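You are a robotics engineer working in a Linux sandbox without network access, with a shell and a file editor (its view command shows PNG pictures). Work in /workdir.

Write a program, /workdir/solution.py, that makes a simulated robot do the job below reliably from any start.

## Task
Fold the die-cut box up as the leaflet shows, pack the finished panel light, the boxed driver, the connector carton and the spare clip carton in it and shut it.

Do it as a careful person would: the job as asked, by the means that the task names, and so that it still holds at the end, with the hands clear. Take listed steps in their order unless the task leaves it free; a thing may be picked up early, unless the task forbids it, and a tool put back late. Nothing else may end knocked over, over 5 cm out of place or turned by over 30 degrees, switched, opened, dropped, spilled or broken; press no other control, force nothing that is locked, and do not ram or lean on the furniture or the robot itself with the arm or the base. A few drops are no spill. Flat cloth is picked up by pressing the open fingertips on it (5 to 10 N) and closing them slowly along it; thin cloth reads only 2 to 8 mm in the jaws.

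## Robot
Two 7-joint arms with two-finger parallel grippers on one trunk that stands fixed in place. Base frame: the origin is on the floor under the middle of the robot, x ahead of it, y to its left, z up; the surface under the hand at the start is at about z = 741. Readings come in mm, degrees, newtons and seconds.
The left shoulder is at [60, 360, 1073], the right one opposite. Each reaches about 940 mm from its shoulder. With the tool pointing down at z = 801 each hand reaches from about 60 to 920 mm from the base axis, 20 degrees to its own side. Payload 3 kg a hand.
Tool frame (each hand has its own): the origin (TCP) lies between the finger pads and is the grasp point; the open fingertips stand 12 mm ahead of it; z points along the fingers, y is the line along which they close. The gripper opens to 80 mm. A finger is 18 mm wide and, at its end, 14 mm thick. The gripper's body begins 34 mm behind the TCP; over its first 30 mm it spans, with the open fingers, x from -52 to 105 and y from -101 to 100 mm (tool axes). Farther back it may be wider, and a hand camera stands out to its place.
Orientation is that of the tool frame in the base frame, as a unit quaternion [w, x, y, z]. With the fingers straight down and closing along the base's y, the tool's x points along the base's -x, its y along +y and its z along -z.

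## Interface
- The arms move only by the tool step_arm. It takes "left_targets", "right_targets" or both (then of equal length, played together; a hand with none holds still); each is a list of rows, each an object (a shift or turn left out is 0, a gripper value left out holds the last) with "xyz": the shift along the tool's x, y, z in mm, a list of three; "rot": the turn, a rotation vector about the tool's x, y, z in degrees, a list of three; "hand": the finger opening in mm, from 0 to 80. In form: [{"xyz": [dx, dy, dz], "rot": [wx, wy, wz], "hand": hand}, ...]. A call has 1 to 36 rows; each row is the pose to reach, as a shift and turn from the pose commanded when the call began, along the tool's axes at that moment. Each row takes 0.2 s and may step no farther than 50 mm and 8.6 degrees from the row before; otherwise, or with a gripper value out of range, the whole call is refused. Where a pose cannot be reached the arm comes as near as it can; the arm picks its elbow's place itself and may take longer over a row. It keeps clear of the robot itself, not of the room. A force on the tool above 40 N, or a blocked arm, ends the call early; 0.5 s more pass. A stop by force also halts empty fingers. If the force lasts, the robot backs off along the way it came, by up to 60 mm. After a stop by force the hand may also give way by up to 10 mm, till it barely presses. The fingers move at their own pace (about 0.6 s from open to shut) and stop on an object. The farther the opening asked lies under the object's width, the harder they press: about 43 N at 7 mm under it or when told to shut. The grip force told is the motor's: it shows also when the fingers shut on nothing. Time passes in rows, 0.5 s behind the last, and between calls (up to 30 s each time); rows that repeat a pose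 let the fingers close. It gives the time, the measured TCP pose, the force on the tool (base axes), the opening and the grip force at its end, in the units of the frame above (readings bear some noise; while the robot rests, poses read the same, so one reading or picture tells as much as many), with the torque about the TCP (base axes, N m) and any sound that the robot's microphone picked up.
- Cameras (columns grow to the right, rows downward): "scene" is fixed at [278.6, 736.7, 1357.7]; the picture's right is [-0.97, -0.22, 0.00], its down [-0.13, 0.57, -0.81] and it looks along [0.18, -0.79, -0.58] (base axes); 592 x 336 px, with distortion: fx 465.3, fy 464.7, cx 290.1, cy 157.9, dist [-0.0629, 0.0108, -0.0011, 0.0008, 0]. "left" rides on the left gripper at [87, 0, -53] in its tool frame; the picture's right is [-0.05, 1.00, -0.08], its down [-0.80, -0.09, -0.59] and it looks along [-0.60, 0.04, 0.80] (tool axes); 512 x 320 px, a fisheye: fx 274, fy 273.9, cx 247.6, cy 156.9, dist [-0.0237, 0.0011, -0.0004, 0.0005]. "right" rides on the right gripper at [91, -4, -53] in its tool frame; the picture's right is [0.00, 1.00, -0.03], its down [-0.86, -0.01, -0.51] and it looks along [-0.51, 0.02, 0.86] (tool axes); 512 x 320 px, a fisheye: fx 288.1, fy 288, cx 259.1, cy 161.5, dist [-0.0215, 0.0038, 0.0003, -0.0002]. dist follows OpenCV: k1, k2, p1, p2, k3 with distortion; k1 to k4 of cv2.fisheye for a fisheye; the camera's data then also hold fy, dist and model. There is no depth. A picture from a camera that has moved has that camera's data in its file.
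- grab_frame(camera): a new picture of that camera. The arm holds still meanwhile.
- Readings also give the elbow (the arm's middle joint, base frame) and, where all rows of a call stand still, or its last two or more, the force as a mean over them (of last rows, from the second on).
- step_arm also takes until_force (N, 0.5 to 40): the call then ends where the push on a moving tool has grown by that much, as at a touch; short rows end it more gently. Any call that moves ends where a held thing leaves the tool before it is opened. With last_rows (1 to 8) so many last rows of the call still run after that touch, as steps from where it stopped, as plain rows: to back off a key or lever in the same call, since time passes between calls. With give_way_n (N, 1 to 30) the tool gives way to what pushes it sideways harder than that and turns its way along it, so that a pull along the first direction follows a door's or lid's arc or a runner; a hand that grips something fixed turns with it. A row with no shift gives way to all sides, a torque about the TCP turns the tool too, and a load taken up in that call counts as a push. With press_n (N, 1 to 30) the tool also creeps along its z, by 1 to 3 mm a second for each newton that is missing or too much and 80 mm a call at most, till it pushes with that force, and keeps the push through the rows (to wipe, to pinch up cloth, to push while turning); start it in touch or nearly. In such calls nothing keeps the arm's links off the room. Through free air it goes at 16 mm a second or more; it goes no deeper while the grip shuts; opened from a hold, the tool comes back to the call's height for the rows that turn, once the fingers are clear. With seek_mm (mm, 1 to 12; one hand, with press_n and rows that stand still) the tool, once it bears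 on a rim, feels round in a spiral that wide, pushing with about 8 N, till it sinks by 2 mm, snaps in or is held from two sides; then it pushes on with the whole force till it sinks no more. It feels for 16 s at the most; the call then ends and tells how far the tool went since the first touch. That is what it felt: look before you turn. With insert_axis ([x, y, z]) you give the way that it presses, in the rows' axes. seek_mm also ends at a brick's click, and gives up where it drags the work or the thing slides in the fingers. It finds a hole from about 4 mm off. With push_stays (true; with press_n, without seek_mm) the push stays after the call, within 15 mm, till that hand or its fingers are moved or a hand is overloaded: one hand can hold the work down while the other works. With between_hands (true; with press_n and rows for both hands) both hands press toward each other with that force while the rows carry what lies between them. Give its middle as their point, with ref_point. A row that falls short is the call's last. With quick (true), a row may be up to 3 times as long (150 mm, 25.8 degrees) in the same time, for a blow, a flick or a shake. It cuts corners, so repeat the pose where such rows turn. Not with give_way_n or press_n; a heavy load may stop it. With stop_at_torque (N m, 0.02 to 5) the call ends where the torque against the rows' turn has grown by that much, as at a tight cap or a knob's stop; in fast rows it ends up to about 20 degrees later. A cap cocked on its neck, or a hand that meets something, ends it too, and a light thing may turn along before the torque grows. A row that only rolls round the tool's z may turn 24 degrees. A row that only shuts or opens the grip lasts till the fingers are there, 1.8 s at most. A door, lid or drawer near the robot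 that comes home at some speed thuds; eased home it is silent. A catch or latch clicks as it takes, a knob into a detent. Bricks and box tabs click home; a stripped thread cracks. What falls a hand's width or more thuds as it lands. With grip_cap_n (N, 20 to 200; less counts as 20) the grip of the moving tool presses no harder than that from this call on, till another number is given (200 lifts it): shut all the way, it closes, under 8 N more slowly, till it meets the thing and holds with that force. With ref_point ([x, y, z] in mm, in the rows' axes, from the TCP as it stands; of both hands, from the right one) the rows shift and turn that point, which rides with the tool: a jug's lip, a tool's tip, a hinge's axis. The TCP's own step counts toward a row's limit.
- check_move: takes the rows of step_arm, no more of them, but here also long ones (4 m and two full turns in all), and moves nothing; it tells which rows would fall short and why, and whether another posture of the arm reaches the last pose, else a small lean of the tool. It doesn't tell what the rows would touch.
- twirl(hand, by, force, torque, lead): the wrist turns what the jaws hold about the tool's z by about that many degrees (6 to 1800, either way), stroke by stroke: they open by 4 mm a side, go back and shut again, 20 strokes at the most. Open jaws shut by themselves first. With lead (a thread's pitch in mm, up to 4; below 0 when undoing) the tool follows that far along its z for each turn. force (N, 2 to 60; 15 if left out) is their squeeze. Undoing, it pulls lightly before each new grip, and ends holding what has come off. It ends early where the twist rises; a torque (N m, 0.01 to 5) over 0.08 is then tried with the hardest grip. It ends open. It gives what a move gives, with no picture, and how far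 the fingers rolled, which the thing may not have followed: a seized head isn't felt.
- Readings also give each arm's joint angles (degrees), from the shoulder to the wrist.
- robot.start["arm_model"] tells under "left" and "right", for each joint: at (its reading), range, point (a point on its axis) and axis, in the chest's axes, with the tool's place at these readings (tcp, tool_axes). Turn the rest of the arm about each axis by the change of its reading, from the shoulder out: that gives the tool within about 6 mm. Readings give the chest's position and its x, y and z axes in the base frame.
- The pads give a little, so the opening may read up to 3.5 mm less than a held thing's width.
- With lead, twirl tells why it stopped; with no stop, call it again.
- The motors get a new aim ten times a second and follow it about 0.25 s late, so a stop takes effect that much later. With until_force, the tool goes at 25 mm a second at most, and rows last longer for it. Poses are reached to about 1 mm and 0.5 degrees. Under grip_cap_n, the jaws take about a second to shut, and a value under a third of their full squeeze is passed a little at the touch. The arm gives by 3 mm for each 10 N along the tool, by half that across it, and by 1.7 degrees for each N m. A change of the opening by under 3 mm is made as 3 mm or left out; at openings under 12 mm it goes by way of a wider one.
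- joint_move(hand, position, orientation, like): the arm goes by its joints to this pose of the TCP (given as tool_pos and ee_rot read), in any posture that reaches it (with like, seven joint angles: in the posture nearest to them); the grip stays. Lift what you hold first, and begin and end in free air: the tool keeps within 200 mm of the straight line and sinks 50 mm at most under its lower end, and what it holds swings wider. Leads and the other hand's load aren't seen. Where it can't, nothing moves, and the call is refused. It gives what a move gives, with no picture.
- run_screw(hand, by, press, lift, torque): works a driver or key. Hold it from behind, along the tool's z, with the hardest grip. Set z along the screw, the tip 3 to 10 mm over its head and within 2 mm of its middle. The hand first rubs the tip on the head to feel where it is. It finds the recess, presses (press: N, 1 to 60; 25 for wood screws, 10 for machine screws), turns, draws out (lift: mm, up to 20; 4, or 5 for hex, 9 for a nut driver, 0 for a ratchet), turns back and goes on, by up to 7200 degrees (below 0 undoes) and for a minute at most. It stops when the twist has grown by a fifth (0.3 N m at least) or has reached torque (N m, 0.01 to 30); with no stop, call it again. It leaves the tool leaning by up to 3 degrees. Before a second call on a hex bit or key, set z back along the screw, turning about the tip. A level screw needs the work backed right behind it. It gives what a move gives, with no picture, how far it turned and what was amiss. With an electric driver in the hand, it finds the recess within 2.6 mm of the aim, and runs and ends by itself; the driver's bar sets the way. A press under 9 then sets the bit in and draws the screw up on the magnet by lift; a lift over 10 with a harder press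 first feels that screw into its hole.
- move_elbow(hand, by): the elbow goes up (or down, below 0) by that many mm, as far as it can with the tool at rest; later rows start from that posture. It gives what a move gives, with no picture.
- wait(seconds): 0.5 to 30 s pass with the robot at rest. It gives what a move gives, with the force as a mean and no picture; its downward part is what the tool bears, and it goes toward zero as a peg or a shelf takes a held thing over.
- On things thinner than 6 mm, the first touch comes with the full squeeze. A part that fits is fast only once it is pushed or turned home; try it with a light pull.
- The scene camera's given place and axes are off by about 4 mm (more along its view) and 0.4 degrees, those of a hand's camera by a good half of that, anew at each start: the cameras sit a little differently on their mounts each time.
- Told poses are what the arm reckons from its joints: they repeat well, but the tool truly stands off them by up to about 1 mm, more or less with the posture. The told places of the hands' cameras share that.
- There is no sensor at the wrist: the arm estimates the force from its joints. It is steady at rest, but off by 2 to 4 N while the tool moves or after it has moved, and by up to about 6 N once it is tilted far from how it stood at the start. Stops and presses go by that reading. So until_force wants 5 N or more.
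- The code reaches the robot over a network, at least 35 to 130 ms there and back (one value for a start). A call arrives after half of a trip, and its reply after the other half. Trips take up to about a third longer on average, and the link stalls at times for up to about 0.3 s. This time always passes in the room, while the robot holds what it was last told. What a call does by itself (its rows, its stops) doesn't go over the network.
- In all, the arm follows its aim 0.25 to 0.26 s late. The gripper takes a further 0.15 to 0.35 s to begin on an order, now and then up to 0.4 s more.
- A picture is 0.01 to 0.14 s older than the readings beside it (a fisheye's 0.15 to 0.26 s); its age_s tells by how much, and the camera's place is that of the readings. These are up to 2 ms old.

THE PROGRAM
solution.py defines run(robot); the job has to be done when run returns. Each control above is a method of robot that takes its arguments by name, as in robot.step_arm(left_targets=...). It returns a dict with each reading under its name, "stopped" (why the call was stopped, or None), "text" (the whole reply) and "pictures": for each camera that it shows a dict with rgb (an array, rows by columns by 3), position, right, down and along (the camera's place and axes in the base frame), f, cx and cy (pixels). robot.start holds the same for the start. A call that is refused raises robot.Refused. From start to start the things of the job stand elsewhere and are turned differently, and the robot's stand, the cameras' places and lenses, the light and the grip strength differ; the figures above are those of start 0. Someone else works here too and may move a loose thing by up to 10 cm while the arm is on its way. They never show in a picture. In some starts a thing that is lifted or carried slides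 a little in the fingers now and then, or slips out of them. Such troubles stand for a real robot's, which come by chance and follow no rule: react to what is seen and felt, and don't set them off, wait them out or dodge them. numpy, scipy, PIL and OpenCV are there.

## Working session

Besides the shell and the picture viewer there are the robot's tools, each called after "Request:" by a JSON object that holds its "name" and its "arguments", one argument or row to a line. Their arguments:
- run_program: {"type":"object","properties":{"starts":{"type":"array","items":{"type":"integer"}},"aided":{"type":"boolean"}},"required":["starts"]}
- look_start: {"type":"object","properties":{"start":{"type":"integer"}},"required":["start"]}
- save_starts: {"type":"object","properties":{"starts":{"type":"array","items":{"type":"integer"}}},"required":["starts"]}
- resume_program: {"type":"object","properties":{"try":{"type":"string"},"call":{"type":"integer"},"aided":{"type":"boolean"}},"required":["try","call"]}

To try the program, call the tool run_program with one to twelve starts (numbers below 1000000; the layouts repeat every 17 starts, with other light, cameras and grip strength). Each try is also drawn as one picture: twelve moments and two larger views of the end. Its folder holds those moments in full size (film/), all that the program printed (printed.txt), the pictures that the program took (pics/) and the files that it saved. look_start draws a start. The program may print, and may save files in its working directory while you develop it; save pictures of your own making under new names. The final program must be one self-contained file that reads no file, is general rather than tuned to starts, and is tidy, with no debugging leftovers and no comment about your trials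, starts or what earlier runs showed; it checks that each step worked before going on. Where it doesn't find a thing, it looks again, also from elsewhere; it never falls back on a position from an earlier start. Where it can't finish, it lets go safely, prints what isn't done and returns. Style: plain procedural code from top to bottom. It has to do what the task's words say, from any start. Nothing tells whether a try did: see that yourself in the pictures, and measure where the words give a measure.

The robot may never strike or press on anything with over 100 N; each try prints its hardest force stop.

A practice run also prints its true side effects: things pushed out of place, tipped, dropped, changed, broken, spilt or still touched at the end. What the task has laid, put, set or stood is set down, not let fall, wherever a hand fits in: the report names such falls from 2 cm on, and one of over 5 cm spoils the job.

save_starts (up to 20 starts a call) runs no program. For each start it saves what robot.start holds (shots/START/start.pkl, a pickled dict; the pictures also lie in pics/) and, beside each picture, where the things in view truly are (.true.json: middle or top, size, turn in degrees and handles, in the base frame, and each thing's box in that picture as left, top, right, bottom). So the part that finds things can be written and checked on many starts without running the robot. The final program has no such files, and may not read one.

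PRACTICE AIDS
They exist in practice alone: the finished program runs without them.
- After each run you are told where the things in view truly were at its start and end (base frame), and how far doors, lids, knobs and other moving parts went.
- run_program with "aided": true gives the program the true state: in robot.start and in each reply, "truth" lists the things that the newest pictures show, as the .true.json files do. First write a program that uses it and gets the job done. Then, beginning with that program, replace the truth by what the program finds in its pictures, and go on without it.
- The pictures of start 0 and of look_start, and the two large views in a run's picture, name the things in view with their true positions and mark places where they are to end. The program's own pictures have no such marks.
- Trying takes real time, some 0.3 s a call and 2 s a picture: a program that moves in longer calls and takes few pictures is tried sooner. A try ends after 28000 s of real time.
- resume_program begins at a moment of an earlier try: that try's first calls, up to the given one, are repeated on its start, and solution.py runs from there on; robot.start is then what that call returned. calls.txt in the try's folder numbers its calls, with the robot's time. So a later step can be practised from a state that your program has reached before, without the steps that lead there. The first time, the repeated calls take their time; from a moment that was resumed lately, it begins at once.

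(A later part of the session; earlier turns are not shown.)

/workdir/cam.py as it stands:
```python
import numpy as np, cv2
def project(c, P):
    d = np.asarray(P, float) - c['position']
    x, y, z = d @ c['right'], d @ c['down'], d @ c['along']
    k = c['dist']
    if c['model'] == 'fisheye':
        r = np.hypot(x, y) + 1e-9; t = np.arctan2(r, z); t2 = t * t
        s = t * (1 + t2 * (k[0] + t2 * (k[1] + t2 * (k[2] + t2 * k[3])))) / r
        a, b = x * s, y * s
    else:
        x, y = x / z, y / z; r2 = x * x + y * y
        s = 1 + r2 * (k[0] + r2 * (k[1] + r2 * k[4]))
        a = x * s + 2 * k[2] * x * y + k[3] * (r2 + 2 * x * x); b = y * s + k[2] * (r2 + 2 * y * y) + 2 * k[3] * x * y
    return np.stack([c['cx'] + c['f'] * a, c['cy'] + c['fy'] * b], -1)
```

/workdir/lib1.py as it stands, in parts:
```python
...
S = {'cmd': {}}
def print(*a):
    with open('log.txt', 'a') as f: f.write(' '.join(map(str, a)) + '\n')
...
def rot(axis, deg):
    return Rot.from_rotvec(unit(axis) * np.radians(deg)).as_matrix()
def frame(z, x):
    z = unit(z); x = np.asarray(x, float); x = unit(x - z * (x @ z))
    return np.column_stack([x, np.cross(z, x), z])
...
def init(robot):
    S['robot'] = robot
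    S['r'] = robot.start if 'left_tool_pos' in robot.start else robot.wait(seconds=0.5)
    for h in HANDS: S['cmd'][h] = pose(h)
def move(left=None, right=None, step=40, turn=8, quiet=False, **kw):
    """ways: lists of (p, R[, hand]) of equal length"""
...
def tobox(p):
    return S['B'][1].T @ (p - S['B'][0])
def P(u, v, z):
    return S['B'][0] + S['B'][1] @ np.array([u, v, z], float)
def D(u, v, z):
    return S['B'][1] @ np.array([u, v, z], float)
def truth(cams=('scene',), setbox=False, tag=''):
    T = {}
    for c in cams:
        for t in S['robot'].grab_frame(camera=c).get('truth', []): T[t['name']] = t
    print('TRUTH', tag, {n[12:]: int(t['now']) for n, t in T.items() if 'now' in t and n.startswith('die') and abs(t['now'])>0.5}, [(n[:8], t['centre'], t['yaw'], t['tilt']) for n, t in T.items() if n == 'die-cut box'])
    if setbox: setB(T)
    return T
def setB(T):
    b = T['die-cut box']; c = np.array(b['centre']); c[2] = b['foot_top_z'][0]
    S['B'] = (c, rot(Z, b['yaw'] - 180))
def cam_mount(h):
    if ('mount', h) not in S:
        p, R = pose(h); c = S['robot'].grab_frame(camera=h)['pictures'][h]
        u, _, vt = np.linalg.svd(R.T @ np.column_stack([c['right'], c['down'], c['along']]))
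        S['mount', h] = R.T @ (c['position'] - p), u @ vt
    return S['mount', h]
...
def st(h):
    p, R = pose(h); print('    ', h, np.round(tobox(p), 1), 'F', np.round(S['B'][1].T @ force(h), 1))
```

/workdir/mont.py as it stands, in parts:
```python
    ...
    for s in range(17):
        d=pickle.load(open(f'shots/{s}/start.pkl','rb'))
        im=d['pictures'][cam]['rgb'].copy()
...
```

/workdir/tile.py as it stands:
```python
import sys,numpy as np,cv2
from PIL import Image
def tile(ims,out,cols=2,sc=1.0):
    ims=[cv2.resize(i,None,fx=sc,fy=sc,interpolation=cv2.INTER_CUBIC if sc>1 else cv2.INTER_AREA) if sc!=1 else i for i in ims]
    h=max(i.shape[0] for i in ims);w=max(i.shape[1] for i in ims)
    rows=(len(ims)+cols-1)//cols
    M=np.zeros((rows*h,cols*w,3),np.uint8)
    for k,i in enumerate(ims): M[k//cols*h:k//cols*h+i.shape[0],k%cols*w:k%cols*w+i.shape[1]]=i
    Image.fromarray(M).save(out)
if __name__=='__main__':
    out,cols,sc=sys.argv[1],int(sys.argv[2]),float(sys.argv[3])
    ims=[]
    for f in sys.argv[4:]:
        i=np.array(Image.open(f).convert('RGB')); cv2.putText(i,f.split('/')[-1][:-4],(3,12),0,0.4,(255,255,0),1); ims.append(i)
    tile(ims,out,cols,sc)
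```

Request:
{"name": "run_program", "arguments": {
  "starts": [0],
  "aided": true
}}

```text
start 0: the program ran to its end; ended at 96 s after 47 calls; force stops 0; side effects: pz box is still touched; picture: runs/010_start0/film.png
truly, at the start (base frame, mm): die-cut box middle [552.0, 45.0, 743.0], turned 166.0 degrees; finished panel light middle [522.0, 340.0, 830.0], turned -4.0 degrees; die-cut box inside top [551.0, 43.0, 744.0], turned 166.0 degrees; boxed driver middle [542.0, -375.0, 752.0], turned 158.0 degrees; connector carton middle [326.0, -329.0, 751.0], turned 51.0 degrees; spare clip carton middle [408.0, -363.0, 751.0], turned -94.0 degrees; spring clip middle [594.0, 330.0, 829.0], turned to -0.0 degrees (shut 0.0, open 140.0); die-cut box front wall middle [581.0, 166.0, 743.0], turned to -0.0 degrees (shut 90.0, open 0.0); die-cut box wall top middle [588.0, 195.0, 743.0], turned to -0.0 degrees (shut 90.0, open 0.0); die-cut box lid flap middle [468.0, -303.0, 743.0], turned to 0.0 degrees (shut 90.0, open 0.0); die-cut box left front ear middle [723.0, 131.0, 743.0], turned to 0.0 degrees (shut 90.0, open 0.0); die-cut box inner wall middle [595.0, 223.0, 743.0], turned to -0.0 degrees (shut 90.0, open 0.0); die-cut box lid middle [495.0, -192.0, 743.0], turned to 0.0 degrees (shut 90.0, open 0.0); die-cut box left side middle [694.0, 11.0, 743.0], turned to 0.0 degrees (shut 90.0, open 0.0); die-cut box right lid wing middle [362.0, -163.0, 743.0], turned to 0.0 degrees (shut 90.0, open 0.0); spring clip middle [449.0, 339.0, 829.0], turned to -0.0 degrees (shut 0.0, open 140.0)
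truly, at the end (base frame, mm): die-cut box middle [559.0, 41.0, 743.0], turned 168.0 degrees; finished panel light middle [522.0, 340.0, 830.0], turned -4.0 degrees; die-cut box inside top [558.0, 40.0, 744.0], turned 168.0 degrees; boxed driver middle [542.0, -375.0, 752.0], turned 158.0 degrees; spare clip carton middle [408.0, -363.0, 751.0], turned -94.0 degrees; die-cut box right side middle [416.0, 73.0, 743.0], turned to 0.3 degrees (shut 90.0, open 0.0); die-cut box front wall middle [585.0, 163.0, 743.0], turned to 0.0 degrees (shut 90.0, open 0.0); die-cut box left front ear middle [728.0, 130.0, 743.0], turned to 0.0 degrees (shut 90.0, open 0.0); die-cut box wall top middle [592.0, 192.0, 743.0], turned to -0.0 degrees (shut 90.0, open 0.0); die-cut box left side middle [701.0, 10.0, 743.0], turned to 0.0 degrees (shut 90.0, open 0.0); die-cut box right back ear middle [389.0, -48.0, 743.0], turned to 0.0 degrees (shut 90.0, open 0.0); die-cut box inner wall middle [598.0, 220.0, 743.0], turned to -0.0 degrees (shut 90.0, open 0.0); die-cut box right front ear middle [443.0, 193.0, 743.0], turned to 0.0 degrees (shut 90.0, open 0.0); die-cut box back wall middle [532.0, -80.0, 743.0], turned to -0.0 degrees (shut 90.0, open 0.0); die-cut box left back ear middle [675.0, -111.0, 743.0], turned to 0.0 degrees (shut 90.0, open 0.0); die-cut box right lid wing middle [373.0, -171.0, 743.0], turned to 0.0 degrees (shut 90.0, open 0.0)
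truly, parts that move: spring clip turns from 0 (shut) to 140 (open) degrees: -0 at the start, -0 to -0 on the way, -0 at the end; die-cut box front wall turns from 90 (shut) to 0 (open) degrees: -0 at the start, -0 to -0 on the way, 0 at the end; die-cut box wall top turns from 90 (shut) to 0 (open) degrees: -0 at the start, -0 to -0 on the way, -0 at the end; die-cut box lid flap turns from 90 (shut) to 0 (open) degrees: 0 at the start, 0 to 0 on the way, 0 at the end; die-cut box left front ear turns from 90 (shut) to 0 (open) degrees: 0 at the start, 0 to 0 on the way, 0 at the end; die-cut box inner wall turns from 90 (shut) to 0 (open) degrees: -0 at the start, -0 to -0 on the way, -0 at the end; die-cut box lid turns from 90 (shut) to 0 (open) degrees: 0 at the start, 0 to 0 on the way, 0 at the end; die-cut box left side turns from 90 (shut) to 0 (open) degrees: 0 at the start, 0 to 0.1 on the way, 0 at the end
```

```bash
cd /workdir; d=$(ls -d runs/* | tail -1); cat $d/log.txt | sed 's/ w [0-9.]* q.*\]//' | tail -n +7
```

```text
10.3 left at [60.7 69.9 16.6] err [ 0.8 -0.2 -0.4] 0.4 F [-10.4   4.3  22.1] 
z0 -0.7008618731911155
11.7 right at [-177.7  -20.9   12.2] err [-2.6 -0.9  0.2] 0.2 F [-8.4 -1.8 -0.2] 
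     left [62.8 69.6 16.6] F [-2.   3.6 19.3]
14.0 right at [-162.4  -20.2   37.8] err [-0.1 -0.2 -0. ] 0.2 F [ 0.  -1.3 -1.2] 
TRUTH  {'right side': 1} [('die-cut ', [556.0, 43.0, 743.0], 167.0, 0)]
15.8 right at [-187.3  -20.6   12.1] err [-0.6 -0.6  0.1] 0.2 F [-1.7  0.2  0.3] 
17.4 right at [-176.3  -20.1   11.9] err [-4.2 -0.1 -0.1] 0.2 F [-9.1 -1.7 -0.2] 
     left [63.5 69.5 16.4] F [-1.2  3.5 21.4]
19.7 right at [-160.   -20.3   36.4] err [ 0.2 -0.3  0.7] 0.3 F [-1.1 -0.6 -0.5] 
TRUTH  {'right side': 1} [('die-cut ', [557.0, 42.0, 743.0], 167.0, 0)]
21.5 right at [-186.8  -20.    12. ] err [-0.1  0.1  0. ] 0.3 F [-1.2 -1.1  0.9] 
23.3 right at [-175.   -20.3   12. ] err [-6.  -0.3 -0. ] 0.7 F [-14.4  -4.5   1.8] 
     left [64.5 69.2 16.4] F [ 1.7  3.5 22.1]
25.6 right at [-157.6  -20.2   33.4] err [ 0.5 -0.2 -0.2] 0.5 F [-1.4 -0.  -2.1] 
TRUTH  {} [('die-cut ', [559.0, 41.0, 743.0], 168.0, 0)]
27.4 right at [-186.9  -19.9   12. ] err [-0.2  0.1  0. ] 0.4 F [-0.1  0.4 -0.7] 
30.0 right at [-160.6  -20.3   36.1] err [-0.1 -0.3 -0.1] 0.2 F [-0.3 -0.4  1. ] 
TRUTH held {} [('die-cut ', [559.0, 41.0, 743.0], 168.0, 0)]
32.2 right at [-169.8  -20.4   21.5] err [-0.1 -0.4 -0.1] 0.1 F [-0.5 -0.2 -0.8] 
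TRUTH free {} [('die-cut ', [559.0, 41.0, 743.0], 168.0, 0)]
34.4 right at [-146.4  -20.6   45.3] err [-0.6 -0.6 -0.2] 0.2 F [-2.4 -0.4 -0.6] 
TRUTH held {} [('die-cut ', [559.0, 41.0, 743.0], 168.0, 0)]
36.6 right at [-169.7  -20.7   21.9] err [ 0.1 -0.7  0.3] 0.1 F [-1.8 -1.1 -1. ] 
TRUTH free {} [('die-cut ', [559.0, 41.0, 743.0], 168.0, 0)]
38.8 right at [-132.1  -20.3   47.8] err [ 0.1 -0.3 -0.1] 0.2 F [-1.8 -0.7 -1.6] 
TRUTH held {} [('die-cut ', [559.0, 41.0, 743.0], 168.0, 0)]
41.0 right at [-169.5  -20.1   21.4] err [ 0.3 -0.1 -0.2] 0.2 F [-1.9 -1.5  0.2] 
TRUTH free {} [('die-cut ', [559.0, 41.0, 743.0], 168.0, 0)]
TRUTH later {} [('die-cut ', [559.0, 41.0, 743.0], 168.0, 0)]
63.9 right at [-122.3  -20.    46.5] err [-0.5  0.  -0. ] 0.2 F [-1.6 -0.4  0. ] 
TRUTH held {} [('die-cut ', [559.0, 41.0, 743.0], 168.0, 0)]
66.1 right at [-170.1  -20.4   21.3] err [-0.3 -0.4 -0.3] 0.2 F [-2.  -0.3  0.4] 
TRUTH free {} [('die-cut ', [559.0, 41.0, 743.0], 168.0, 0)]
68.3 right at [-112.3  -20.2   42.8] err [-0.1 -0.2  0.3] 0.2 F [-0.8  0.5 -3.2] 
TRUTH held {} [('die-cut ', [559.0, 41.0, 743.0], 168.0, 0)]
70.5 right at [-169.6  -20.4   21.6] err [ 0.2 -0.4  0. ] 0.1 F [-0.6 -1.1  0.2] 
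TRUTH free {} [('die-cut ', [559.0, 41.0, 743.0], 168.0, 0)]
72.8 right at [-104.3  -20.6   36.4] err [-0.4 -0.6  0.2] 0.2 F [ 0.  -1.4 -1.2] 
TRUTH held {} [('die-cut ', [559.0, 41.0, 743.0], 168.0, 0)]
75.0 right at [-169.8  -20.4   21.5] err [-0.1 -0.4 -0.1] 0.1 F [-1.1 -0.7 -0.1] 
TRUTH free {} [('die-cut ', [559.0, 41.0, 743.0], 168.0, 0)]
TRUTH later {} [('die-cut ', [559.0, 41.0, 743.0], 168.0, 0)]
```

```bash
cd /workdir; python3 - <<'E'
import pickle,numpy as np,cv2,json
from cam import *
from tile import tile
sc=0.34
Y,X=np.meshgrid(np.arange(600,-700,-1/sc),np.arange(1150,200,-1/sc))
ims=[]
for s in range(17):
    d=pickle.load(open(f'shots/{s}/start.pkl','rb'));c=d['pictures']['scene']
    z=[t for t in json.load(open(f'shots/{s}/pics/000_scene.true.json'))['things'] if t['name']=='die-cut box'][0]['foot_top_z'][0]
    px=project(c,np.stack([X,Y,X*0+z],-1)).astype(np.float32)
    o=cv2.remap(c['rgb'],px[...,0],px[...,1],cv2.INTER_LINEAR)
    o=(255*(o/255.)**0.7).astype(np.uint8)
    for x in range(300,1101,200):
        r=int((1150-x)*sc);o[r,::4]=(0,255,255);cv2.putText(o,str(x),(0,r),0,0.35,(255,255,0))
    for y in (-400,0,400): o[::4,int((600-y)*sc)]=(0,255,255)
    cv2.putText(o,str(s),(400,20),0,0.7,(255,0,0),2)
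    ims.append(o)
tile(ims[1:],'v/a.png',4)
E
```

```text
(no output)
```

View /workdir/v/a.png

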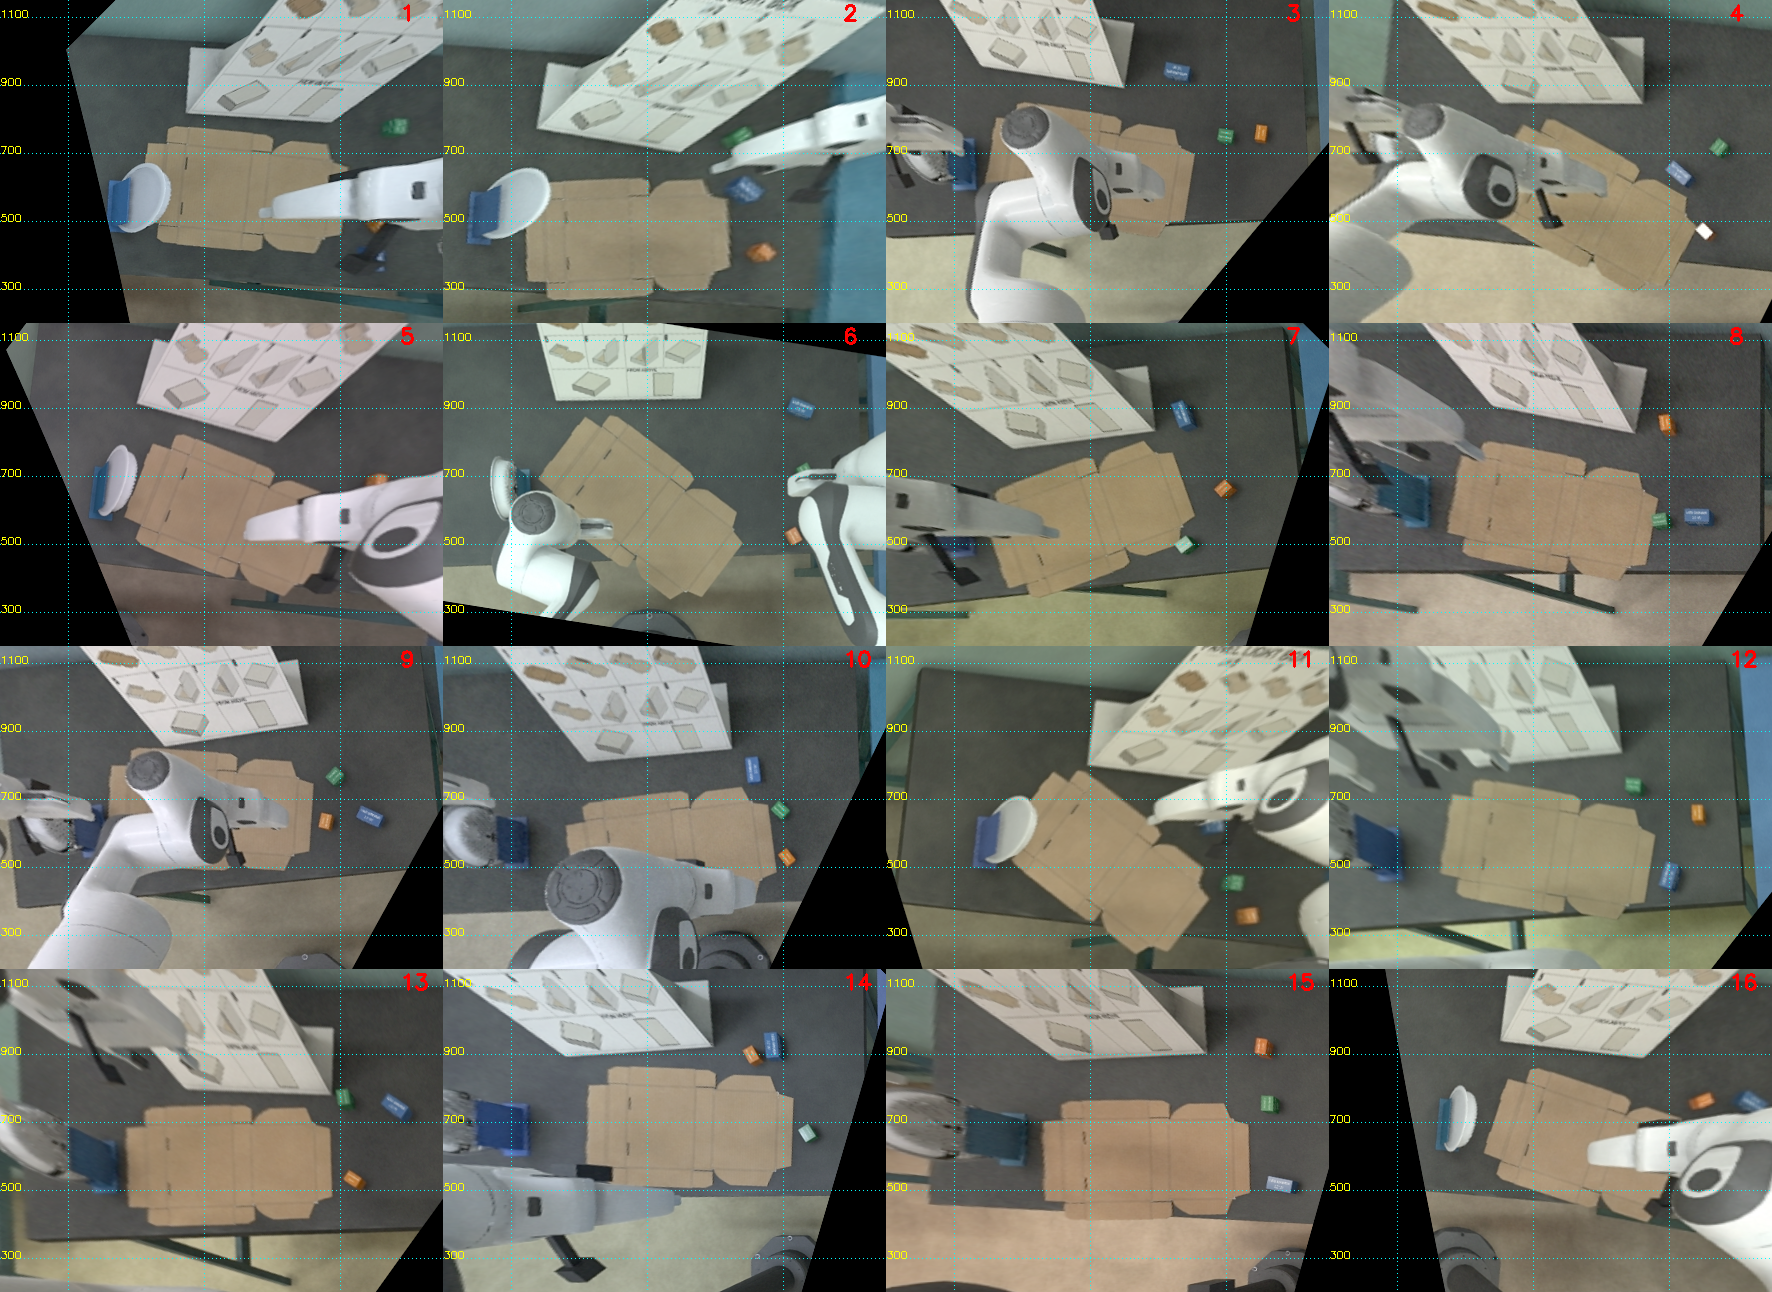

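```bash
cd /workdir
cat > m.py <<'E'

def run(robot):
    init(robot)
    setB({t['name']: t for t in robot.start['truth']})
    RL = frame(-Z, D(0, 1, 0))
    move(left=[(P(0, 0, 100), RL, 80), (P(0, 0, 20), RL, 80)])
    move(left=[(P(0, 0, 10), RL, 80)], until_force=5, step=1.5)
    p, R = S['cmd']['left']
    move(left=[(p, R)] * 4 + [(p + D(-70, 0, 0), R)], press_n=8, step=10)
    truth(setbox=True)
    move(left=[(P(0, 0, 50), RL, 80)])
    RL = rot(D(-1, 0, 0), 10) @ frame(-Z, D(0, 1, 0))
    R0 = frame(-Z, D(-1, 0, 0))
    def tip(p, a):   # leading bottom edge at p, tool leaning outward by a
        R = rot(D(0, 1, 0), -a) @ R0
        return p + R[:, 0] * 9 - R[:, 2] * 12.4, R, 30
    V = -40
    def arc(a, r, lean=35):
        c, s = np.cos(np.radians(a)), np.sin(np.radians(a))
        return tip(P(-119.5 - r * c - 1.5 * s, V, 1.5 + r * s - 1.5 * c), lean)
    move(left=[(P(30, 80, 50), RL, 80)], right=[tip(P(-185, V, 100), 35)])
    move(left=[(P(30, 80, 21), RL, 80)], right=[tip(P(-185, V, -25), 35)])
    move(left=[(P(30, 80, 10), RL, 80)], until_force=5, step=1.5)
    move(left=[S['cmd']['left']] * 8, press_n=22, push_stays=True)
    move(right=[tip(P(-160, V, -25), 35)])
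    last = -20
    for top in (-10, 0, 10, 20, 40, 70, 90, 105, 120, 135):
        move(right=[arc(a, 40) for a in np.linspace(last, top, 8)] + [arc(top, 40)] * 2)
        truth(('right',), tag='held')
        last = max(-25, top - 70)
        move(right=[arc(a, 40) for a in np.linspace(top, last, 8)], quiet=True)
        truth(('right',), tag='free')
        if top in (90, 135):
            S['r'] = robot.wait(seconds=30)
            truth(('right', 'scene'), tag='later')
E
cat lib1.py m.py > solution.py
```

```text
(no output)
```

Request:
{"name": "run_program", "arguments": {
  "starts": [14],
  "aided": true
}}

```text
start 14: the program ran to its end; ended at 127 s after 56 calls; force stops 0; side effects: pz box is still touched; picture: runs/011_start14/film.png
truly, at the start (base frame, mm): die-cut box middle [679.0, -60.0, 748.0], turned 178.0 degrees; finished panel light middle [672.0, 352.0, 835.0], turned 1.0 degrees; die-cut box inside top [679.0, -62.0, 750.0], turned 178.0 degrees; boxed driver middle [908.0, -394.0, 758.0], turned -175.0 degrees; connector carton middle [882.0, -334.0, 757.0], turned 29.0 degrees; spare clip carton middle [660.0, -492.0, 757.0], turned 32.0 degrees; die-cut box right front ear middle [538.0, 68.0, 748.0], turned to -0.0 degrees (shut 90.0, open 0.0); die-cut box right side middle [533.0, -55.0, 748.0], turned to 0.0 degrees (shut 90.0, open 0.0); die-cut box right lid wing middle [535.0, -302.0, 748.0], turned to 0.0 degrees (shut 90.0, open 0.0); die-cut box front wall middle [683.0, 64.0, 748.0], turned to -0.0 degrees (shut 90.0, open 0.0); die-cut box wall top middle [685.0, 94.0, 748.0], turned to -0.0 degrees (shut 90.0, open 0.0); die-cut box inner wall middle [686.0, 123.0, 748.0], turned to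 -0.0 degrees (shut 90.0, open 0.0); spring clip middle [599.0, 345.0, 835.0], turned to -0.0 degrees (shut 0.0, open 140.0); die-cut box lid flap middle [667.0, -418.0, 748.0], turned to 0.0 degrees (shut 90.0, open 0.0); die-cut box right back ear middle [529.0, -179.0, 748.0], turned to 0.0 degrees (shut 90.0, open 0.0); die-cut box lid middle [671.0, -303.0, 748.0], turned to 0.0 degrees (shut 90.0, open 0.0)
truly, at the end (base frame, mm): die-cut box middle [623.0, -61.0, 748.0], turned 179.0 degrees; finished panel light middle [672.0, 352.0, 835.0], turned 1.0 degrees; die-cut box inside top [623.0, -63.0, 750.0], turned 179.0 degrees; boxed driver middle [908.0, -394.0, 758.0], turned -175.0 degrees; connector carton middle [882.0, -334.0, 757.0], turned 29.0 degrees; spare clip carton middle [660.0, -492.0, 757.0], turned 32.0 degrees; die-cut box right side middle [492.0, -60.0, 772.0], turned to 65.1 degrees (shut 90.0, open 0.0); die-cut box front wall middle [624.0, 63.0, 748.0], turned to 0.1 degrees (shut 90.0, open 0.0); die-cut box wall top middle [624.0, 93.0, 748.0], turned to -0.0 degrees (shut 90.0, open 0.0); die-cut box right back ear middle [491.0, -184.0, 772.0], turned to 0.0 degrees (shut 90.0, open 0.0); die-cut box inner wall middle [624.0, 122.0, 748.0], turned to -0.0 degrees (shut 90.0, open 0.0); die-cut box left front ear middle [770.0, 61.0, 749.0], turned to 1.3 degrees (shut 90.0, open 0.0); die-cut box left side middle [769.0, -63.0, 748.0], turned to 0.0 degrees (shut 90.0, open 0.0); die-cut box right front ear middle [494.0, 63.0, 772.0], turned to 0.6 degrees (shut 90.0, open 0.0); die-cut box back wall middle [622.0, -186.0, 748.0], turned to -0.0 degrees (shut 90.0, open 0.0); die-cut box right lid wing middle [485.0, -307.0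, 748.0], turned to 0.0 degrees (shut 90.0, open 0.0)
truly, parts that move: die-cut box right front ear turns from 90 (shut) to 0 (open) degrees: -0 at the start, -0 to 2.2 on the way, 0.6 at the end; die-cut box right side turns from 90 (shut) to 0 (open) degrees: 0 at the start, 0 to 126.6 on the way, 65.1 at the end; die-cut box right lid wing turns from 90 (shut) to 0 (open) degrees: 0 at the start, 0 to 0 on the way, 0 at the end; die-cut box front wall turns from 90 (shut) to 0 (open) degrees: -0 at the start, -0 to 3.4 on the way, 0.1 at the end; die-cut box wall top turns from 90 (shut) to 0 (open) degrees: -0 at the start, -0 to -0 on the way, -0 at the end; die-cut box inner wall turns from 90 (shut) to 0 (open) degrees: -0 at the start, -0 to -0 on the way, -0 at the end; spring clip turns from 0 (shut) to 140 (open) degrees: -0 at the start, -0 to -0 on the way, -0 at the end; die-cut box lid flap turns from 90 (shut) to 0 (open) degrees: 0 at the start, 0 to 0 on the way, 0 at the end
```

```bash
cd /workdir; d=$(ls -d runs/* | tail -1); cat $d/log.txt | sed 's/ w [0-9.]* q.*\]//'
```

```text
3.5 left at [-0.6 -0.2 20.5] err [-0.6 -0.2  0.5] 0.3 F [ 0.6 -0.9 -0.3] 
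5.2 left at [-0.9  0.3 14.9] err [-0.9  0.3  4.9] 0.2 F [-0.3  1.2  1.7] stopped in row 6 (left hand): the force on the tool changed by as much
7.9 left at [-67.6  -0.5  14.8] err [ 3.3 -0.7 -0.1] 0.0 F [ 2.6  0.2 10.1] 
TRUTH  {} [('die-cut ', [618.0, -58.0, 748.0], 179.0, 0)]
8.8 left at [-3.   0.5 45.3] err [-3.   0.5 -4.7] 0.2 F [-0.2  1.5 -0.5] 
11.6 left at [27.6 80.7 45.2] err [-2.4  0.7 -4.8] 0.3 F [-0.   0.4  1.1] 
11.6 right at [-199.5  -39.7  105.2] err [-0.1  0.3  0.2] 0.2 F [ 0.3 -1.5  0.4] 
13.1 left at [27.6 80.9 16.2] err [-2.4  0.9 -4.8] 0.3 F [-0.6 -0.8  2.4] 
13.1 right at [-199.1  -39.8  -20.3] err [ 0.3  0.2 -0.3] 0.2 F [ 2.  -0.2  0.1] 
14.3 left at [27.5 80.9 16.1] err [-2.5  0.9  6.1] 0.2 F [-1.5 -0.1  2.5] stopped in row 3 (left hand): the force on the tool changed by as much
16.5 left at [28.9 79.6 16. ] err [ 1.4 -1.3 -0.1] 0.1 F [-7.1  4.3 21.3] 
17.2 right at [-174.2  -39.9  -19.5] err [0.3 0.1 0.5] 0.2 F [1.6 0.2 0.6] 
19.8 right at [-173.5  -40.3   -2.5] err [-0.4 -0.3 -0.6] 0.2 F [ 0.4 -1.5 -4.6] 
TRUTH held {'right side': 8} [('die-cut ', [620.0, -60.0, 748.0], 179.0, 0)]
TRUTH free {'right side': 1} [('die-cut ', [622.0, -60.0, 748.0], 179.0, 0)]
24.6 right at [-173.8  -39.7    4.1] err [ 0.2  0.3 -0.9] 0.1 F [ 0.7 -0.5 -4.3] 
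TRUTH held {'right side': 10, 'front wall': 0, 'left front ear': 0, 'back wall': -1} [('die-cut ', [622.0, -60.0, 749.0], 179.0, 1)]
TRUTH free {'front wall': 0, 'left front ear': 0} [('die-cut ', [622.0, -60.0, 748.0], 179.0, 0)]
29.7 right at [-173.9  -39.9   11.2] err [-0.3  0.1 -0.8] 0.1 F [ 1.  -0.6 -4.6] 
TRUTH held {'right side': 13, 'front wall': 2, 'left front ear': 1, 'right front ear': 1, 'back wall': -2} [('die-cut ', [622.0, -61.0, 752.0], 179.0, 2)]
TRUTH free {'front wall': 1, 'left front ear': 1, 'right front ear': 1} [('die-cut ', [623.0, -61.0, 748.0], 179.0, 0)]
34.5 right at [-172.4  -40.1   17.8] err [-0.3 -0.1 -1. ] 0.1 F [-1.4  0.6 -6.6] 
TRUTH held {'right side': 17, 'front wall': 3, 'left front ear': 3, 'right front ear': 2, 'back wall': -2} [('die-cut ', [623.0, -61.0, 754.0], 180.0, 3)]
TRUTH free {'right side': 2, 'front wall': 0, 'left front ear': 1, 'right front ear': 1} [('die-cut ', [623.0, -61.0, 748.0], 180.0, 0)]
39.3 right at [-166.4  -39.6   30.5] err [-0.8  0.4 -0.6] 0.2 F [-2.2  0.7 -4.6] 
TRUTH held {'right side': 34, 'front wall': 2, 'left front ear': 2, 'right front ear': 1, 'back wall': -2} [('die-cut ', [623.0, -61.0, 752.0], 180.0, 2)]
TRUTH free {'right side': 14, 'front wall': 1, 'left front ear': 1, 'right front ear': 1} [('die-cut ', [623.0, -61.0, 748.0], 180.0, 0)]
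44.1 right at [-150.6  -40.3   43.2] err [-1.5 -0.3 -0.4] 0.3 F [-3.3 -2.  -2.7] 
TRUTH held {'right side': 60, 'front wall': 1, 'left front ear': 1, 'right front ear': 1} [('die-cut ', [623.0, -61.0, 749.0], 180.0, 0)]
TRUTH free {'right side': 28, 'front wall': 1, 'left front ear': 1, 'right front ear': 1} [('die-cut ', [623.0, -61.0, 748.0], 180.0, 0)]
49.0 right at [-136.4  -40.    47.1] err [-0.9  0.   0.6] 0.3 F [-5.3 -1.8 -1.6] 
TRUTH held {'right side': 80, 'front wall': 1, 'left front ear': 1, 'right front ear': 1} [('die-cut ', [623.0, -61.0, 748.0], 180.0, 0)]
TRUTH free {'right side': 39, 'front wall': 1, 'left front ear': 1, 'right front ear': 1} [('die-cut ', [623.0, -61.0, 748.0], 180.0, 0)]
TRUTH later {'right side': 39, 'front wall': 1, 'left front ear': 1, 'right front ear': 1} [('die-cut ', [623.0, -61.0, 748.0], 180.0, 0)]
84.5 right at [-126.1  -39.6   46.1] err [-1.   0.4  0.6] 0.2 F [-4.3 -1.1  0.3] 
TRUTH held {'right side': 95, 'front wall': 1, 'left front ear': 1, 'right front ear': 1} [('die-cut ', [623.0, -61.0, 748.0], 180.0, 0)]
TRUTH free {'right side': 47, 'front wall': 1, 'left front ear': 1, 'right front ear': 1} [('die-cut ', [623.0, -61.0, 748.0], 180.0, 0)]
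89.3 right at [-115.9  -40.5   43. ] err [-0.6 -0.5  1.1] 0.3 F [-4.3 -0.2  2.2] 
TRUTH held {'right side': 111, 'front wall': 0, 'left front ear': 1, 'right front ear': 1} [('die-cut ', [623.0, -61.0, 748.0], 180.0, 0)]
TRUTH free {'right side': 56, 'front wall': 0, 'left front ear': 1, 'right front ear': 1} [('die-cut ', [623.0, -61.0, 748.0], 180.0, 0)]
94.1 right at [-106.8  -39.7   37.6] err [-0.1  0.3  1.8] 0.4 F [-0.6 -1.8  4.3] 
TRUTH held {'right side': 126, 'left front ear': 1, 'right front ear': 0} [('die-cut ', [623.0, -61.0, 748.0], 180.0, 0)]
TRUTH free {'right side': 65, 'left front ear': 1, 'right front ear': 0} [('die-cut ', [623.0, -61.0, 748.0], 180.0, 0)]
TRUTH later {'right side': 65, 'left front ear': 1, 'right front ear': 0} [('die-cut ', [623.0, -61.0, 748.0], 179.0, 0)]
```

```bash
cd /workdir
cat > m.py <<'E'

def run(robot):
    init(robot)
    setB({t['name']: t for t in robot.start['truth']})
    S['B'] = (S['B'][0], rot(Z, -13.57))
    RL = rot(D(-1, 0, 0), 10) @ frame(-Z, D(0, 1, 0))
    R0 = frame(-Z, D(0, -1, 0))
    def tip(p, a):   # leading bottom edge of the outer finger at p
        R = rot(D(0, 1, 0), -a) @ R0
        s = np.sign(R[:, 1] @ D(1, 0, 0))
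        return p + R[:, 1] * s * 40 - R[:, 2] * 12.4, R, 80
    V = -55
    move(left=[(P(-40, 80, 100), RL, 80)], right=[tip(P(-178, V, 100), 2.3)])
    move(left=[(P(-40, 80, 21), RL, 80)], right=[tip(P(-178, V, 5), 2.3)])
    move(right=[tip(P(-178, V, -4), 2.3)], until_force=5, step=1.5)
    move(left=[(P(-40, 80, 10), RL, 80)], until_force=5, step=1.5)
    move(left=[S['cmd']['left']] * 8, press_n=26, push_stays=True)
    p0, R = S['cmd']['right']
    z0 = tobox(p0)[2] - tobox(tip(P(0, 0, 0), 2.3)[0])[2]; print('z0', z0)
    def arc(a, r, lean):
        return tip(P(-119.5 - 53 * np.cos(np.radians(a)) + r, V, z0 + 53 * np.sin(np.radians(a))), lean)
    move(right=[arc(0, 9, 2.3)], step=3); st('left')
    for a in (2, 4, 6, 8, 10, 12, 14, 17, 20, 24, 28, 34, 40):
        move(right=[arc(a, 9, 2.3)])
        T = truth(('right',))
        if a > 5 and T['die-cut box right side']['now'] < a / 3: break
    # friction of the fingertips on the card
    move(right=[(P(-40, -90, 60), R0, 80), (P(-40, -90, 20), R0, 80)])
    move(right=[(P(-40, -90, 10), R0, 80)], until_force=5, step=1.5)
    p, R = S['cmd']['right']
    for du in (0, 2, 4, 6, 9):
        move(right=[(p - 2.5 * Z + D(0, -du, 0), R)] * 2)
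    truth(('right',))
E
cat lib1.py m.py > solution.py
```

```text
(no output)
```

Request:
{"name": "run_program", "arguments": {
  "starts": [0],
  "aided": true
}}

```text
start 0: the program ran to its end; ended at 26 s after 30 calls; force stops 0; side effects: pz box is still touched; pz box back is still touched; picture: runs/012_start0/film.png
truly, at the start (base frame, mm): die-cut box middle [552.0, 45.0, 743.0], turned 166.0 degrees; finished panel light middle [522.0, 340.0, 830.0], turned -4.0 degrees; die-cut box inside top [551.0, 43.0, 744.0], turned 166.0 degrees; boxed driver middle [542.0, -375.0, 752.0], turned 158.0 degrees; connector carton middle [326.0, -329.0, 751.0], turned 51.0 degrees; spare clip carton middle [408.0, -363.0, 751.0], turned -94.0 degrees; spring clip middle [594.0, 330.0, 829.0], turned to -0.0 degrees (shut 0.0, open 140.0); die-cut box front wall middle [581.0, 166.0, 743.0], turned to -0.0 degrees (shut 90.0, open 0.0); die-cut box wall top middle [588.0, 195.0, 743.0], turned to -0.0 degrees (shut 90.0, open 0.0); die-cut box lid flap middle [468.0, -303.0, 743.0], turned to 0.0 degrees (shut 90.0, open 0.0); die-cut box left front ear middle [723.0, 131.0, 743.0], turned to 0.0 degrees (shut 90.0, open 0.0); die-cut box inner wall middle [595.0, 223.0, 743.0], turned to -0.0 degrees (shut 90.0, open 0.0); die-cut box lid middle [495.0, -192.0, 743.0], turned to 0.0 degrees (shut 90.0, open 0.0); die-cut box left side middle [694.0, 11.0, 743.0], turned to 0.0 degrees (shut 90.0, open 0.0); die-cut box right lid wing middle [362.0, -163.0, 743.0], turned to 0.0 degrees (shut 90.0, open 0.0); spring clip middle [449.0, 339.0, 829.0], turned to -0.0 degrees (shut 0.0, open 140.0)
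truly, at the end (base frame, mm): die-cut box middle [557.0, 44.0, 743.0], turned 168.0 degrees; finished panel light middle [522.0, 340.0, 830.0], turned -4.0 degrees; die-cut box inside top [557.0, 43.0, 744.0], turned 168.0 degrees; connector carton middle [326.0, -329.0, 751.0], turned 51.0 degrees; die-cut box back wall middle [530.0, -77.0, 743.0], turned to 0.0 degrees (shut 90.0, open 0.0); die-cut box front wall middle [584.0, 166.0, 743.0], turned to 0.1 degrees (shut 90.0, open 0.0); die-cut box wall top middle [590.0, 195.0, 743.0], turned to -0.0 degrees (shut 90.0, open 0.0); die-cut box right back ear middle [388.0, -45.0, 743.0], turned to 0.0 degrees (shut 90.0, open 0.0); die-cut box inner wall middle [596.0, 224.0, 743.0], turned to -0.0 degrees (shut 90.0, open 0.0); die-cut box right front ear middle [441.0, 196.0, 743.0], turned to 0.0 degrees (shut 90.0, open 0.0); die-cut box right side middle [414.0, 76.0, 743.0], turned to 0.0 degrees (shut 90.0, open 0.0); die-cut box lid middle [505.0, -193.0, 743.0], turned to 0.0 degrees (shut 90.0, open 0.0); die-cut box right lid wing middle [371.0, -168.0, 743.0], turned to 0.0 degrees (shut 90.0, open 0.0); die-cut box left front ear middle [726.0, 134.0, 743.0], turned to 0.1 degrees (shut 90.0, open 0.0); die-cut box left back ear middle [673.0, -107.0, 743.0], turned to 0.0 degrees (shut 90.0, open 0.0); die-cut box left side middle [700.0, 13.0, 743.0], turned to 0.0 degrees (shut 90.0, open 0.0)
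truly, parts that move: spring clip turns from 0 (shut) to 140 (open) degrees: -0 at the start, -0 to -0 on the way, -0 at the end; die-cut box front wall turns from 90 (shut) to 0 (open) degrees: -0 at the start, -0 to 0.1 on the way, 0.1 at the end; die-cut box wall top turns from 90 (shut) to 0 (open) degrees: -0 at the start, -0 to -0 on the way, -0 at the end; die-cut box lid flap turns from 90 (shut) to 0 (open) degrees: 0 at the start, 0 to 0 on the way, 0 at the end; die-cut box left front ear turns from 90 (shut) to 0 (open) degrees: 0 at the start, 0 to 0.1 on the way, 0.1 at the end; die-cut box inner wall turns from 90 (shut) to 0 (open) degrees: -0 at the start, -0 to -0 on the way, -0 at the end; die-cut box lid turns from 90 (shut) to 0 (open) degrees: 0 at the start, 0 to 0 on the way, 0 at the end; die-cut box left side turns from 90 (shut) to 0 (open) degrees: 0 at the start, 0 to 0 on the way, 0 at the end
```

```bash
cd /workdir; d=$(ls -d runs/* | tail -1); cat $d/log.txt | sed 's/ w [0-9.]* q.*\]//' | tail -n +7;  python3 - <<E
import glob,numpy as np
from PIL import Image
from tile import tile
f=sorted(glob.glob('$d/pics/*_right.png'))[1:-1]
tile([np.array(Image.open(x).convert('RGB'))[220:320,300:430] for x in f],'v/a.png',5,2.5)
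E
```

```text
10.1 left at [-39.8  80.   16.6] err [ 0.3 -0.2 -0.5] 0.5 F [-9.1  7.1 25.7] 
z0 -0.1952822007215218
11.6 right at [-127.7  -56.    13.8] err [-3.7 -1.   0. ] 0.8 F [-9.4 -4.2  1.3] 
     left [-37.6  79.8  16.7] F [-2.5  5.7 25.1]
12.4 right at [-127.2  -55.9   14.4] err [-3.2 -0.9 -1.2] 0.7 F [-8.9 -3.7 -2.1] 
TRUTH  {'right side': 0} [('die-cut ', [556.0, 45.0, 743.0], 167.0, 0)]
13.2 right at [-127.   -56.1   16.4] err [-3.1 -1.1 -1.1] 0.6 F [-8.1 -3.7 -2.2] 
TRUTH  {'right side': 2} [('die-cut ', [556.0, 45.0, 743.0], 167.0, 0)]
14.0 right at [-126.7  -56.3   18.3] err [-3.  -1.3 -1. ] 0.6 F [-6.4 -4.2 -2.3] 
TRUTH  {'right side': 4} [('die-cut ', [557.0, 45.0, 743.0], 168.0, 0)]
14.8 right at [-126.6  -56.3   18.9] err [-3.1 -1.3 -2.3] 0.7 F [-7.4 -5.4 -3.1] 
TRUTH  {'right side': 5} [('die-cut ', [557.0, 45.0, 743.0], 168.0, 0)]
15.6 right at [-126.2  -56.5   21.1] err [-2.9 -1.5 -1.9] 0.6 F [-8.2 -3.2 -2.5] 
TRUTH  {'right side': 7} [('die-cut ', [557.0, 45.0, 743.0], 168.0, 0)]
16.4 right at [-126.1  -56.3   22.1] err [-3.2 -1.3 -2.7] 0.6 F [-7.8 -4.3 -3.3] 
TRUTH  {'right side': 8} [('die-cut ', [557.0, 45.0, 743.0], 168.0, 0)]
17.2 right at [-125.5  -56.3   24.2] err [-3.  -1.3 -2.4] 0.6 F [-7.1 -2.5 -3.1] 
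TRUTH  {'right side': 11} [('die-cut ', [557.0, 45.0, 743.0], 168.0, 0)]
18.0 right at [-121.6  -55.5   29.9] err [ 0.1 -0.5  0.6] 0.1 F [-1.2 -0.3 -1.2] 
TRUTH  {} [('die-cut ', [557.0, 45.0, 743.0], 168.0, 0)]
19.4 right at [-39.7 -89.7  20.3] err [0.3 0.3 0.3] 0.4 F [-0.2 -0.9 -0.3] 
21.1 right at [-40.6 -89.8  14.9] err [-0.6  0.2  4.9] 0.4 F [-0.7 -0.1  0.7] stopped in row 6 (right hand): the force on the tool changed by as muc
22.1 right at [-40.5 -89.7  14.6] err [0.1 0.1 2.2] 0.4 F [-0.8 -1.5  6.2] 
23.0 right at [-40.4 -89.9  14.6] err [0.1 1.9 2.2] 0.5 F [-2.7  1.9  6.4] 
24.0 right at [-40.  -92.4  14.8] err [0.5 1.4 2.4] 0.6 F [-1.8  2.5  4. ] 
24.9 right at [-40.  -93.7  14.8] err [0.5 2.1 2.4] 0.6 F [-2.2  3.8  5. ] 
25.9 right at [-39.5 -97.3  14.8] err [1.1 1.5 2.4] 0.6 F [-2.   4.4  4.4] 
TRUTH  {} [('die-cut ', [557.0, 44.0, 743.0], 168.0, 0)]
```

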